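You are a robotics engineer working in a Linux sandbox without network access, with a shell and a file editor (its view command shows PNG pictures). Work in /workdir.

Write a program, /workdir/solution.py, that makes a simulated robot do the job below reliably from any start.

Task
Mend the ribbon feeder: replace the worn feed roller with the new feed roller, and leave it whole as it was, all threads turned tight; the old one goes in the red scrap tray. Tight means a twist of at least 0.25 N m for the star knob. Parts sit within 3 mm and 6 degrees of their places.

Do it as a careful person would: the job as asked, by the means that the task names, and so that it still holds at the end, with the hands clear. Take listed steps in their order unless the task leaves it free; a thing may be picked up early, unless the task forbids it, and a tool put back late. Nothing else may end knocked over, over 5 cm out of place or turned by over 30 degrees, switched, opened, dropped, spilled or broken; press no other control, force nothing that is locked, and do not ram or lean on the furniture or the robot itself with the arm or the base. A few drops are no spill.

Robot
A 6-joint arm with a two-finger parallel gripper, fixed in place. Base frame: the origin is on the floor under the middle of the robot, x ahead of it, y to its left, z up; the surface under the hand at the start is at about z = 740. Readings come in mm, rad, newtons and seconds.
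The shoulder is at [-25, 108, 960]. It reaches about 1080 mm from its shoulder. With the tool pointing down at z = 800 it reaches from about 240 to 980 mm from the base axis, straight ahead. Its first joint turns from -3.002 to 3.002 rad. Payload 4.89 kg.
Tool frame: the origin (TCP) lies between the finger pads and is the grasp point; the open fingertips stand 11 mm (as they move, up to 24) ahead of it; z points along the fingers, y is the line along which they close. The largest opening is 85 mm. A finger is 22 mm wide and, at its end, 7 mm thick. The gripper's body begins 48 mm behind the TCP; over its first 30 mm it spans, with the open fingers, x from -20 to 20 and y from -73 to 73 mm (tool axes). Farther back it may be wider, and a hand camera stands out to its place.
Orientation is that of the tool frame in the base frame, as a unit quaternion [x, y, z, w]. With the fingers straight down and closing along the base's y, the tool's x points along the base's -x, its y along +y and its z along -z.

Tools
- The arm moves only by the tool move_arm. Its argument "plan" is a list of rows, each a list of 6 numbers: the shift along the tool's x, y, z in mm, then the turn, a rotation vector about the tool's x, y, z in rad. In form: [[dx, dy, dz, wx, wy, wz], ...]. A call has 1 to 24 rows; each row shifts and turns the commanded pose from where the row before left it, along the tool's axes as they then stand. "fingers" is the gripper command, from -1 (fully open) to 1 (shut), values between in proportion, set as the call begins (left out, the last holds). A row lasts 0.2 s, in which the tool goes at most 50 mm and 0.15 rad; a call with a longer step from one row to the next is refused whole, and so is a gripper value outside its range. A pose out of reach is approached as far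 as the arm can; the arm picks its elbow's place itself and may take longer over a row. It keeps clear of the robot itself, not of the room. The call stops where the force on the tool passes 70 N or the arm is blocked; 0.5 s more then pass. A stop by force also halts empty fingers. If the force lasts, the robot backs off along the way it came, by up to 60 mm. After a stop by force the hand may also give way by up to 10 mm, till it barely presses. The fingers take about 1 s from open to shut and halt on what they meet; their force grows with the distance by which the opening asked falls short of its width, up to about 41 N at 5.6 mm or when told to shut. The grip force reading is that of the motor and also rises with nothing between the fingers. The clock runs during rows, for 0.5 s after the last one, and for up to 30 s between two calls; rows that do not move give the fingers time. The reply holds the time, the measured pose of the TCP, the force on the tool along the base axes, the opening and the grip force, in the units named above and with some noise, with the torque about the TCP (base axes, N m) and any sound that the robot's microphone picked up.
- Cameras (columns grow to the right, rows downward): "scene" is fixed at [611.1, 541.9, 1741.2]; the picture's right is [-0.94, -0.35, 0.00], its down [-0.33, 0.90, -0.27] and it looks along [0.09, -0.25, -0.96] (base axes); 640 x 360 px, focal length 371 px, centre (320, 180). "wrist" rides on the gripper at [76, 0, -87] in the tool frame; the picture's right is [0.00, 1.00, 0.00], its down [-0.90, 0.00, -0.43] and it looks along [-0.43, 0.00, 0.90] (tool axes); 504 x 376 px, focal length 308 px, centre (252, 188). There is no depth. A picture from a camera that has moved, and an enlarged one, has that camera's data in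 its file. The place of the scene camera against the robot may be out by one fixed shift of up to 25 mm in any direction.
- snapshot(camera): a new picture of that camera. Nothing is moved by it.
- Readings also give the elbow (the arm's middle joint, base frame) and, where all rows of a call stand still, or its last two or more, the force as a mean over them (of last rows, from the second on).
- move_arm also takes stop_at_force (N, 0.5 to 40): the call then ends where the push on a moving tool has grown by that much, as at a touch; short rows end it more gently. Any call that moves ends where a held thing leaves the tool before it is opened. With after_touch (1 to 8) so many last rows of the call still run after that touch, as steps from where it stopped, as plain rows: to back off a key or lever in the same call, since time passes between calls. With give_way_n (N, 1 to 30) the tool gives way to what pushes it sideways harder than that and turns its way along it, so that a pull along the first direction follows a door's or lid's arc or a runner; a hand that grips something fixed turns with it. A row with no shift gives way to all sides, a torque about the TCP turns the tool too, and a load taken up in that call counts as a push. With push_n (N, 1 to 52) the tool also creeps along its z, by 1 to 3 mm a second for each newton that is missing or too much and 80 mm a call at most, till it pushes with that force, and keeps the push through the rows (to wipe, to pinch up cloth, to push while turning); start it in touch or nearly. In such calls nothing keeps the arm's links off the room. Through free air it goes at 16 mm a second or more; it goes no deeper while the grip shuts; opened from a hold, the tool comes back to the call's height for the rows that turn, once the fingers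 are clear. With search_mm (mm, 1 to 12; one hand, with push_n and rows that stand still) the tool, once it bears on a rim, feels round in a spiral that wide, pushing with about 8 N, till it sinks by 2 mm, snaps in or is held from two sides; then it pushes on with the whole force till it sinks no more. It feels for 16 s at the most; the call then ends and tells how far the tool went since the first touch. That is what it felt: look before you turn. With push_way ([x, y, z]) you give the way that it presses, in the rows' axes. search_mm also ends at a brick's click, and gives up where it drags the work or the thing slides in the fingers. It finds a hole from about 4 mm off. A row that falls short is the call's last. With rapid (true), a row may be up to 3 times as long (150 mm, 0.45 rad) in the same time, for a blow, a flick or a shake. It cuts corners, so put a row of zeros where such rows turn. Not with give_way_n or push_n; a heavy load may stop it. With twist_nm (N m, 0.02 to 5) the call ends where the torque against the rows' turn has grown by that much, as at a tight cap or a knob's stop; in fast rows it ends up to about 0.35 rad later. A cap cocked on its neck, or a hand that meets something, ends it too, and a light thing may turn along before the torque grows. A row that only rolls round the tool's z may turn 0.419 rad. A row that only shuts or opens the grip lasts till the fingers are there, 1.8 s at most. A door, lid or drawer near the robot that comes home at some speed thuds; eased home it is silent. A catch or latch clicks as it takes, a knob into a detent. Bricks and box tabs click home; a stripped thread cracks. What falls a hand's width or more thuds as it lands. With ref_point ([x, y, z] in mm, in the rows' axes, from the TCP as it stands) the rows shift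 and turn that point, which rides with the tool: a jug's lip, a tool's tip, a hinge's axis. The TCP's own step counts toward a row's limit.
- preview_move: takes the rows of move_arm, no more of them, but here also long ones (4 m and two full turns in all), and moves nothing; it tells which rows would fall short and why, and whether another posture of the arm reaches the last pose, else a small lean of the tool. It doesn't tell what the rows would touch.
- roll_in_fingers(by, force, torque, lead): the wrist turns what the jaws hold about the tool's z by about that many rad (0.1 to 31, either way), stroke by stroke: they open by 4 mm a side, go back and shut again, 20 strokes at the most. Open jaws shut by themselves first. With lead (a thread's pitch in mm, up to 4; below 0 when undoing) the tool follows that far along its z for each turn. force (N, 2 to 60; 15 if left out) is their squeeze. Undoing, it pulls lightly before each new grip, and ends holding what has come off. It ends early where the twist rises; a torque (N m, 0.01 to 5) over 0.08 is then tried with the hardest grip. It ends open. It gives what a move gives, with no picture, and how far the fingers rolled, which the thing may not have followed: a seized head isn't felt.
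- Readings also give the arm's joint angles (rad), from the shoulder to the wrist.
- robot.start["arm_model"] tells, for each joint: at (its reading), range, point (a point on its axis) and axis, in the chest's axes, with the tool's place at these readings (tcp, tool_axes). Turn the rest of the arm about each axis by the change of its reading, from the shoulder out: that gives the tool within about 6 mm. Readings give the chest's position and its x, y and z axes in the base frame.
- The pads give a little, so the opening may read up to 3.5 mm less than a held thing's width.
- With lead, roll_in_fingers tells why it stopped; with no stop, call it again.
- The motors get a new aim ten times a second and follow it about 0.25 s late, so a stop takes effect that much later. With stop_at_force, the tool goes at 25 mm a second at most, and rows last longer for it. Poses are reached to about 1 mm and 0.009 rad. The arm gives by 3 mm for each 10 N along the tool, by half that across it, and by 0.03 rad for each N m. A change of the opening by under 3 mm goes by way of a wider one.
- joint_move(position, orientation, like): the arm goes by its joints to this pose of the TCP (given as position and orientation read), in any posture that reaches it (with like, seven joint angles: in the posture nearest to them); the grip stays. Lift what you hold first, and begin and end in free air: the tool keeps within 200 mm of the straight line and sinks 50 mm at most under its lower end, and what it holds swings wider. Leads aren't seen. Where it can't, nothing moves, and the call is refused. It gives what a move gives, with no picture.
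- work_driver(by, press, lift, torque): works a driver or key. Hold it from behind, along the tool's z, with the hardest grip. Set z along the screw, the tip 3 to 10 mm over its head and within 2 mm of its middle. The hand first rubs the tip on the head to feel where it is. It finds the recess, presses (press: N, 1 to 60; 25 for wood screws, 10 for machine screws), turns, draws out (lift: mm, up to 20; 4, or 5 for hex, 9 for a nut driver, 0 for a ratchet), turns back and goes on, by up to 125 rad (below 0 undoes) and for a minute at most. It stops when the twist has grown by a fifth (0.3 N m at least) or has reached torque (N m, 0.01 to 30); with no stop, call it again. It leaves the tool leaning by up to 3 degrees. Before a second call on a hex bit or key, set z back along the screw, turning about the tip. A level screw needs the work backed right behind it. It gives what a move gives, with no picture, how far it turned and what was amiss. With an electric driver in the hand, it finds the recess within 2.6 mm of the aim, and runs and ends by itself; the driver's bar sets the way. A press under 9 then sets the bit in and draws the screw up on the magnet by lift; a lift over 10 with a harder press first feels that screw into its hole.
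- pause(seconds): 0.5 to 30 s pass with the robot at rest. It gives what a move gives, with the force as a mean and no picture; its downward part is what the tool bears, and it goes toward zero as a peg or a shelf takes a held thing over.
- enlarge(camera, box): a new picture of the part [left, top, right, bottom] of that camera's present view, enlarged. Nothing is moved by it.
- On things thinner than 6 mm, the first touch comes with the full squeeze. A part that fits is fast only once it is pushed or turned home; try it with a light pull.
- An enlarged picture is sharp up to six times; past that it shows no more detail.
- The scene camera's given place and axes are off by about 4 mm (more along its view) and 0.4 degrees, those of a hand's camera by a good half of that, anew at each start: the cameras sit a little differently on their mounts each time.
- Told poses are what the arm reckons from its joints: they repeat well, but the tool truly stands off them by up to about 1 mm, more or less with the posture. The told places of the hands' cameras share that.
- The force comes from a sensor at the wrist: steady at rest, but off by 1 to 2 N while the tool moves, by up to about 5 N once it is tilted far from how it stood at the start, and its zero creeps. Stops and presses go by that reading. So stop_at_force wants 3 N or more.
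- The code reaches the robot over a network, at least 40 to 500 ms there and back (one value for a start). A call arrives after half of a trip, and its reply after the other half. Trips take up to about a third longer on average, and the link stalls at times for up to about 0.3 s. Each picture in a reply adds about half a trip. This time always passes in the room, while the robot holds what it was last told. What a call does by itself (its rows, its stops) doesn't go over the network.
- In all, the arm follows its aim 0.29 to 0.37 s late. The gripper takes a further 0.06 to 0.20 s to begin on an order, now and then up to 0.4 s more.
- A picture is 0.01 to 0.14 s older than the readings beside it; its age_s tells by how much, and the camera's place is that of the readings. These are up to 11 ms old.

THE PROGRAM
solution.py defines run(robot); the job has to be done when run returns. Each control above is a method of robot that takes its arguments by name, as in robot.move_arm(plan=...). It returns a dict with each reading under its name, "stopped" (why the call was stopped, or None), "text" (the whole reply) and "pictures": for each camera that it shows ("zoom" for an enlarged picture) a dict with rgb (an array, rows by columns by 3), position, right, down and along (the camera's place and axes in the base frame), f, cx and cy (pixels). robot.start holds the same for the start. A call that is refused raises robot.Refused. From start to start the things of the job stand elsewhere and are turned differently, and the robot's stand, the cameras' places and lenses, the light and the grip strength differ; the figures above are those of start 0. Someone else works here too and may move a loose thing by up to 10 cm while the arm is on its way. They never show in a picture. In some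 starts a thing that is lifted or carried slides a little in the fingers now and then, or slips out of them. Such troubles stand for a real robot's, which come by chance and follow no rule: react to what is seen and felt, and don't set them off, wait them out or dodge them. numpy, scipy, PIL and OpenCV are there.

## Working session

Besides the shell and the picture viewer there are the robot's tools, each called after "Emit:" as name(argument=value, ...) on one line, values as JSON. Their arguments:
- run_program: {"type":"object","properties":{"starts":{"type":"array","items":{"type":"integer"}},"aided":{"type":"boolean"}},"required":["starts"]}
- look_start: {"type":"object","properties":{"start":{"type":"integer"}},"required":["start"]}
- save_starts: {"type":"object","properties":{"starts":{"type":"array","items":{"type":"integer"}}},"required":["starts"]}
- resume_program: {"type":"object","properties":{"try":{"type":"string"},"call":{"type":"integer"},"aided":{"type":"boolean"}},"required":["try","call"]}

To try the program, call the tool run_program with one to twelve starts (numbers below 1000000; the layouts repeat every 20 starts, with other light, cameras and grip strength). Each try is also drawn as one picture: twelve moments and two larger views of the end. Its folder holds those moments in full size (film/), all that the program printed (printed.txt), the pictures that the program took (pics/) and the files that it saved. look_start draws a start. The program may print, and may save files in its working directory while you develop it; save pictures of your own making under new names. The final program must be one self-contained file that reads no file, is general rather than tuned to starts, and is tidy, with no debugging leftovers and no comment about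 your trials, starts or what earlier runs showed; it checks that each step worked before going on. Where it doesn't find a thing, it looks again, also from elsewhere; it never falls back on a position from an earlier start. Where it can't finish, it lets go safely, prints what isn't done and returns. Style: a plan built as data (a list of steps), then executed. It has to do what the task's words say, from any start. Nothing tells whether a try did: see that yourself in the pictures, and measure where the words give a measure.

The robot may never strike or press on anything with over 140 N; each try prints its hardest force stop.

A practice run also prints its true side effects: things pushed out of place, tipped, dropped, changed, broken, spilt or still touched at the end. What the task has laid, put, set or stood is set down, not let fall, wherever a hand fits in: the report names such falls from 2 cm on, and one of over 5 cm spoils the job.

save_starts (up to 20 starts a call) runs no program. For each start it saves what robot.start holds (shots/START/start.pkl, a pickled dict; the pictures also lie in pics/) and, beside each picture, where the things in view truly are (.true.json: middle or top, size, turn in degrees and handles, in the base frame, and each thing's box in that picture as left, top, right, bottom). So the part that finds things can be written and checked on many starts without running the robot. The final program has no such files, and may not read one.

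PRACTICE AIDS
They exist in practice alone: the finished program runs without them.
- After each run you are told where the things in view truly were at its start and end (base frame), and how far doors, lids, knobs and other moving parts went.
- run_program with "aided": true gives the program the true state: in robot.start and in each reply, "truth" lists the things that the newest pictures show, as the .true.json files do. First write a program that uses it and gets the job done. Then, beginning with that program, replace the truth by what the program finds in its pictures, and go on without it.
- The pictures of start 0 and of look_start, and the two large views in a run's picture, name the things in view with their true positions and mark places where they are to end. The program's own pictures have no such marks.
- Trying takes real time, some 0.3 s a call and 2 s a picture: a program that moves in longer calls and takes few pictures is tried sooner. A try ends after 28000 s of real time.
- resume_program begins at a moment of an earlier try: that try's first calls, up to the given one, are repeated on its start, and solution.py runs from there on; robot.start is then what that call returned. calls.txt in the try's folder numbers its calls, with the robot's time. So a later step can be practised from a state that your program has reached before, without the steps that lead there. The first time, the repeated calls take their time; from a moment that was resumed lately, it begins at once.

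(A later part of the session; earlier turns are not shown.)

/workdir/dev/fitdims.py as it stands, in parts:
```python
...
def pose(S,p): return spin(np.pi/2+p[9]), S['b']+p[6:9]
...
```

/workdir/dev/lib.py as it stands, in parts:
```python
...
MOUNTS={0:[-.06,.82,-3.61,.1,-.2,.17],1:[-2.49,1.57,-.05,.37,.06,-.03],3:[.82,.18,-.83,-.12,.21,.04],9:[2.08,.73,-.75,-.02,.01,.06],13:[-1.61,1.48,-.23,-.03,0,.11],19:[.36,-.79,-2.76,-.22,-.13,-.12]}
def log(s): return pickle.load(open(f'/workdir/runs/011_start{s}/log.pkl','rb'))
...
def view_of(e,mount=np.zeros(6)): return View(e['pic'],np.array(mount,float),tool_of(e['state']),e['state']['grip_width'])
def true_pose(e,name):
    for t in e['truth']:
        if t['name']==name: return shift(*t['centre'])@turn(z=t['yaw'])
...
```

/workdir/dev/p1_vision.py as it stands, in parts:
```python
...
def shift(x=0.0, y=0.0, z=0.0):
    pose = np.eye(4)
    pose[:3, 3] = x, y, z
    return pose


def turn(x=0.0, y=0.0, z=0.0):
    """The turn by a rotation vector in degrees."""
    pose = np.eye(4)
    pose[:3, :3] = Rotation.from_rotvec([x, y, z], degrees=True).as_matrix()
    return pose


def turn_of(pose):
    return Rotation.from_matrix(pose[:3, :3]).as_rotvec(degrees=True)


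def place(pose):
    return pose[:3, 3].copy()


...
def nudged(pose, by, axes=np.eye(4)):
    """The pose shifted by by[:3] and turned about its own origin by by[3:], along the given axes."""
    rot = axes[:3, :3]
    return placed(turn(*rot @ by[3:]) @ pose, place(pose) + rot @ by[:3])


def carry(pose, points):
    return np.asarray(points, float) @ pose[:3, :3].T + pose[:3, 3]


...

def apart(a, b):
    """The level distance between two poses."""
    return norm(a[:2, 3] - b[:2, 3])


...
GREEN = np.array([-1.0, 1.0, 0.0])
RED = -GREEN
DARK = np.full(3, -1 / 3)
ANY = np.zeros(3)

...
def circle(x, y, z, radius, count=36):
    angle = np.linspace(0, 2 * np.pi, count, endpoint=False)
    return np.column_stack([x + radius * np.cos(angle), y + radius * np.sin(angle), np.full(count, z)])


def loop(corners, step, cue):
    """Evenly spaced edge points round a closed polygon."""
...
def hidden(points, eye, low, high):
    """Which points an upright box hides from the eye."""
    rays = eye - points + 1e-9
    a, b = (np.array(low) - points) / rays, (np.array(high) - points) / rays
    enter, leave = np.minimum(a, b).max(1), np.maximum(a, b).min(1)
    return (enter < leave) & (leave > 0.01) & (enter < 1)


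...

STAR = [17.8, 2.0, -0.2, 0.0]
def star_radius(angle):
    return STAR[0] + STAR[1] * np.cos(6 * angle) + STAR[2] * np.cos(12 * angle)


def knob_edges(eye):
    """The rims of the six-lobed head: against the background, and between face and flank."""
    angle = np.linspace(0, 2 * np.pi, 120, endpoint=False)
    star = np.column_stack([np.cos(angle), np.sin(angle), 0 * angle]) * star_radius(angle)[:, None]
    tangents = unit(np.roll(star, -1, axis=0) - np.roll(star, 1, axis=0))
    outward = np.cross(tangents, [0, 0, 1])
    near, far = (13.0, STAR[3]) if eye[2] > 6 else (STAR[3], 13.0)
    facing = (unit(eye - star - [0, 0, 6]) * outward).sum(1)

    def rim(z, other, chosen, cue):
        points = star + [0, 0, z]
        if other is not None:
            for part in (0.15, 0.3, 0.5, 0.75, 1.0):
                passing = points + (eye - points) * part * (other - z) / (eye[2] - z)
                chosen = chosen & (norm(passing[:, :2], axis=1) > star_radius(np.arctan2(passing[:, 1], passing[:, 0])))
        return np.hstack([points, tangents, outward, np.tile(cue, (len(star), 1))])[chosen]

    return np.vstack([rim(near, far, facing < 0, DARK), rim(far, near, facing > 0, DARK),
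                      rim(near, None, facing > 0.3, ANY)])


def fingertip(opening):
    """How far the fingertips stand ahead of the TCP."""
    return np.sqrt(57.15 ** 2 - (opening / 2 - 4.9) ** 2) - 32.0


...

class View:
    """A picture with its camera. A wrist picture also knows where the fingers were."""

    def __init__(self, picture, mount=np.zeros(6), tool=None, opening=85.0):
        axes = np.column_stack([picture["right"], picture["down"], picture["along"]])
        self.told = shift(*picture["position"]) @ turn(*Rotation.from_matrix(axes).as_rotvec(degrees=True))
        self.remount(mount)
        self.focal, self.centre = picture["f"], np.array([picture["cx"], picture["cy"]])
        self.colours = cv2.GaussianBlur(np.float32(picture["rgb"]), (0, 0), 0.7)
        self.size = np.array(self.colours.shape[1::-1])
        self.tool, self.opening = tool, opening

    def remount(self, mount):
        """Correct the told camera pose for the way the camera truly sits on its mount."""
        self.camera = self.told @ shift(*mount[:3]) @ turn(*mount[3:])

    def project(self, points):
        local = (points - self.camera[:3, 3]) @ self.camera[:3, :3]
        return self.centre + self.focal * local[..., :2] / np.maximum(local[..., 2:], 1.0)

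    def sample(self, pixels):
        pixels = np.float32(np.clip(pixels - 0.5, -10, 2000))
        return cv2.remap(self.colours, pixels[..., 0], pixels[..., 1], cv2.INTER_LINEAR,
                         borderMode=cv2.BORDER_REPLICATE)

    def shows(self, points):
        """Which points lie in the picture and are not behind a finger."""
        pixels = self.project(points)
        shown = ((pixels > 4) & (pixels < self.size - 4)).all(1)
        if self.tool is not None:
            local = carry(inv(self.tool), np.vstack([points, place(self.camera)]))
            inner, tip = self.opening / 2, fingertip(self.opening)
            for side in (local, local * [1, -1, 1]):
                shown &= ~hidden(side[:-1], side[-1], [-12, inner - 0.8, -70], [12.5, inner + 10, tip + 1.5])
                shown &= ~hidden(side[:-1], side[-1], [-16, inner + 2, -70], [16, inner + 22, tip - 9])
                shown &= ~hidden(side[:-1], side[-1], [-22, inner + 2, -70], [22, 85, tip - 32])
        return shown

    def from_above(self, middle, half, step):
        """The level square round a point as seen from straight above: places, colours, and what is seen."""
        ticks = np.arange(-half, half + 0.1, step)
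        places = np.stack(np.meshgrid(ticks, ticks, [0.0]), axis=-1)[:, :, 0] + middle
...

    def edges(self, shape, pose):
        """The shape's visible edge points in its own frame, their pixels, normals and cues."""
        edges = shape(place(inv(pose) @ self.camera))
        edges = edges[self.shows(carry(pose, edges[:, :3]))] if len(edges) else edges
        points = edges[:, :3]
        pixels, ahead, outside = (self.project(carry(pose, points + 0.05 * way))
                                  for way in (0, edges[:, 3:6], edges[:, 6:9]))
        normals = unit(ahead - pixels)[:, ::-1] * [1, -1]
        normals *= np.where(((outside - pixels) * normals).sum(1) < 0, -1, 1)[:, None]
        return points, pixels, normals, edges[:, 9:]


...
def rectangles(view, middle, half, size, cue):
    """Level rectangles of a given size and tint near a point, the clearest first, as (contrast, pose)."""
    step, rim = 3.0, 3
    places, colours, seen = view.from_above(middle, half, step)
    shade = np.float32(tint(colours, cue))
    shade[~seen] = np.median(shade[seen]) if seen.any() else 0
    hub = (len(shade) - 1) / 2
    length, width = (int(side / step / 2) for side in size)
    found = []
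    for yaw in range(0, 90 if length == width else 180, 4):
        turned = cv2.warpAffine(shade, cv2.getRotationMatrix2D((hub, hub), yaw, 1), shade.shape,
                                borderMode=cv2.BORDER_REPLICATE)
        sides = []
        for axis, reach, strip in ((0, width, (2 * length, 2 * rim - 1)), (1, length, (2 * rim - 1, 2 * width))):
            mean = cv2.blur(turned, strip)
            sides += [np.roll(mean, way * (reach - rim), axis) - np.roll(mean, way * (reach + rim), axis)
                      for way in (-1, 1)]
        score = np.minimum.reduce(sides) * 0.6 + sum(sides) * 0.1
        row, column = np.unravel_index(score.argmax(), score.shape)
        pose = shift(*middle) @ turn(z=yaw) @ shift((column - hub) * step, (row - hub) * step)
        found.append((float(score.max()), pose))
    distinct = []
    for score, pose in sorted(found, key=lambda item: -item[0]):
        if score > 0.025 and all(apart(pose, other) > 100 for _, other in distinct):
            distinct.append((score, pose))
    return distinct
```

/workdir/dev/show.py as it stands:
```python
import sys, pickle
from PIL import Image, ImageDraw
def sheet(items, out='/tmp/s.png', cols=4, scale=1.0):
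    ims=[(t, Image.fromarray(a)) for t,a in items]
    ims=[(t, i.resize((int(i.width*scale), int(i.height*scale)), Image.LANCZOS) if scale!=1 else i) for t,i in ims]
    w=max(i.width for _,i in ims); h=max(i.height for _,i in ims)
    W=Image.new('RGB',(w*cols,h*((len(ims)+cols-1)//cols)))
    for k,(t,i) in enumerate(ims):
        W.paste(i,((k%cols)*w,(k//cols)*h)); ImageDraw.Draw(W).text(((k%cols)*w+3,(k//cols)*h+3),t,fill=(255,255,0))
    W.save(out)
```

```bash
cd /workdir && python3 - <<'EOF'
import re
s=open('dev/p1_vision.py').read()
s=s.replace('''STAR = [17.8, 2.0, -0.2, 0.0]
def star_radius(angle):
    return STAR[0] + STAR[1] * np.cos(6 * angle) + STAR[2] * np.cos(12 * angle)
''','''def star_radius(angle):
    return 17.85 + 2.1 * np.cos(6 * angle)
''')
s=s.replace("(13.0, STAR[3]) if eye[2] > 6 else (STAR[3], 13.0)","(13.0, -1.1) if eye[2] > 6 else (-1.1, 13.0)")
s=s.replace("RED = -GREEN\n","RED = -GREEN\nWARM = np.array([1.0, 0.0, -1.0])\n")
s=s.replace('''def apart(a, b):''','''def blend(a, b, share):
    """The pose that share of the way from a to b."""
    return nudged(a, share * np.r_[place(b) - place(a), turn_of(b @ inv(a))])


def raised(pose, z):
    """The pose, lifted to at least that height."""
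    return shift(z=max(0.0, z - pose[2, 3])) @ pose


def apart(a, b):''')
old=s[s.index('class View:'):s.index('    def remount')]
s=s.replace(old,'''class View:
    """A picture with its camera. A wrist picture also knows where the fingers were."""

    def __init__(self, picture, mount=np.zeros(6), tool=None, opening=85.0):
        self.told = shift(*picture["position"])
        self.told[:3, :3] = np.column_stack([picture["right"], picture["down"], picture["along"]])
        self.remount(mount)
        self.focal, self.centre = picture["f"], np.array([picture["cx"], picture["cy"]])
        self.colours = cv2.GaussianBlur(np.float32(picture["rgb"]), (0, 0), 0.7)
        self.size = np.array(self.colours.shape[1::-1])
        self.tool, self.covers = tool, []
        if tool is not None:
            inner, tip = opening / 2, fingertip(opening)
            for side in (tool, tool @ turn(z=180)):
                self.cover(side, [-12.5, inner - 0.8, -70], [12.5, inner + 10, tip + 1.5])
                self.cover(side, [-16, inner + 2, -70], [16, inner + 22, tip - 9])
                self.cover(side, [-22, inner + 2, -70], [22, 85, tip - 32])

    def cover(self, pose, low, high):
        """Note a box that hides what lies behind it."""
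        self.covers.append((inv(pose), low, high))

''')
old=s[s.index('    def shows('):s.index('    def edges(')]
s=s.replace(old,'''    def shows(self, points):
        """Which points lie in the picture and are not hidden."""
        pixels = self.project(points)
        shown = ((pixels > 4) & (pixels < self.size - 4)).all(1)
        for into, low, high in self.covers:
            shown[shown] = ~hidden(carry(into, points[shown]), place(into @ self.camera), low, high)
        return shown

    def from_above(self, middle, half, step):
        """The square round a pose as seen from straight above: places, colours, and what is seen."""
        ticks = np.arange(-half, half + 0.1, step)
        places = carry(middle, np.stack(np.meshgrid(ticks, ticks, [0.0]), axis=-1)[:, :, 0])
        seen = self.shows(places.reshape(-1, 3)).reshape(places.shape[:2])
        return places, self.sample(self.project(places)), seen

''')
s=s.replace("pose = shift(*middle) @ turn(z=yaw)","pose = middle @ turn(z=yaw)")
s=s.replace('given size and tint near a point','given size and tint round a pose')
s+='''

def blobs(view, middle, half, radius, cue):
    """The places round a pose where a round patch stands out by the cue, the clearest first."""
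    places, colours, seen = view.from_above(middle, half, max(radius / 3, 2.0))
    size = radius / max(radius / 3, 2.0)
    shade = cv2.GaussianBlur(np.float32(np.log(colours + 12) @ cue), (0, 0), size / 3)
    ring = [np.roll(shade, offset, (0, 1)) for offset in np.rint(circle(0, 0, 0, 1.8 * size, 12)[:, :2]).astype(int)]
    score = np.where(seen, shade - np.quantile(ring, 0.75, axis=0), 0)
    peaks = (score > 0.1) & (score == cv2.dilate(score, np.ones((9, 9))))
    return places[peaks][np.argsort(-score[peaks])]


def clutter(view, middle, half, bare):
    """The places round a pose, and for each how unlike the bare table it looks (0 to 1, or unseen)."""
    places, colours, seen = view.from_above(middle, half, 3.0)
    shade = cv2.GaussianBlur(np.float32(np.log((colours + 12) / (bare + 12))), (0, 0), 1.0)
    grey = shade.mean(2)
    signs = (norm(shade - grey[..., None], axis=2) / 0.07, np.hypot(*np.gradient(grey)) / 0.05, abs(grey) / 0.45)
    return places, np.where(seen, np.clip(np.maximum.reduce(signs) - 1, 0, 1), np.nan)
'''
open('dev/p1_vision.py','w').write(s)
EOF
cat > dev/t8.py <<'EOF'
from lib import *
items=[]
for s in (0,3,9,13,19):
    L=log(s); T=true_pose(L[0],'roller bridge')@shift(z=-60)@turn(z=180)
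    for i in (0,1)+((31,40,49) if s in (0,) else ()):
        v=view_of(L[i],MOUNTS[s])
        ring=carry(T,loop(np.array([[-150,-90,0],[210,-90,0],[210,90,0],[-150,90,0.]]),5,ANY)[:,:3])
        v0=view_of(L[0],MOUNTS[s]); ring=ring[v0.shows(ring)]
        bare=np.median(v0.sample(v0.project(ring)[None])[0],0)
        t0=time.time(); P,c=clutter(v,T,300,bare); t1=time.time()
        im=np.uint8(v.from_above(T,300,3.0)[1]); 
        ov=np.uint8(np.where(np.isnan(c)[...,None],[0,0,90],np.nan_to_num(c)[...,None]*[255,255,255]))
        items+= [(f'{s} {i}',im),('',ov)]
        b=blobs(v,T@shift(z=34),450,25,WARM); t2=time.time()
        k=blobs(v,T@shift(z=26),450,18,DARK);h=blobs(v,T@shift(z=12),450,4.6,DARK)
        n=true_pose(L[i],'new feed roller')
        print(s,i,len(b),len(k),len(h),None if n is None else (b[:3]-place(n))[:,:2].round().tolist(),round(t1-t0,2),round(t2-t1,2),round(time.time()-t2,2))
sheet(items,'/tmp/s.png',6,1.4)
EOF
python3 dev/t8.py
```

```text
0 0 8 19 90 [[-3.0, 27.0], [388.0, 93.0], [338.0, 293.0]] 0.02 0.03 0.15
0 1 7 21 74 [[-12.0, 27.0], [330.0, 285.0], [63.0, 202.0]] 0.03 0.03 0.12
0 31 2 4 29 [[5.0, -15.0], [72.0, 177.0]] 0.01 0.02 0.07
0 40 2 6 35 [[-8.0, 8.0], [-83.0, 191.0]] 0.01 0.02 0.07
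0 49 1 2 17 [[-17.0, -17.0]] 0.01 0.02 0.07
3 0 7 21 104 [[-9.0, 18.0], [308.0, 351.0], [-34.0, 210.0]] 0.02 0.03 0.12
3 1 5 18 89 [[-25.0, 18.0], [-34.0, 210.0], [-92.0, 418.0]] 0.03 0.03 0.12
9 0 7 22 136 [[-24.0, -3.0], [142.0, -87.0], [51.0, 88.0]] 0.02 0.03 0.11
9 1 7 21 116 [[-33.0, -3.0], [159.0, -78.0], [42.0, 88.0]] 0.03 0.03 0.12
13 0 8 24 112 [[18.0, -2.0], [343.0, 131.0], [260.0, 289.0]] 0.02 0.03 0.11
13 1 6 26 119 [[-15.0, -2.0], [360.0, 139.0], [27.0, 206.0]] 0.03 0.03 0.12
19 0 8 19 110 [[-11.0, -7.0], [347.0, -23.0], [280.0, 168.0]] 0.02 0.03 0.11
19 1 7 29 105 [[-20.0, 2.0], [355.0, -15.0], [280.0, 168.0]] 0.03 0.03 0.12
```

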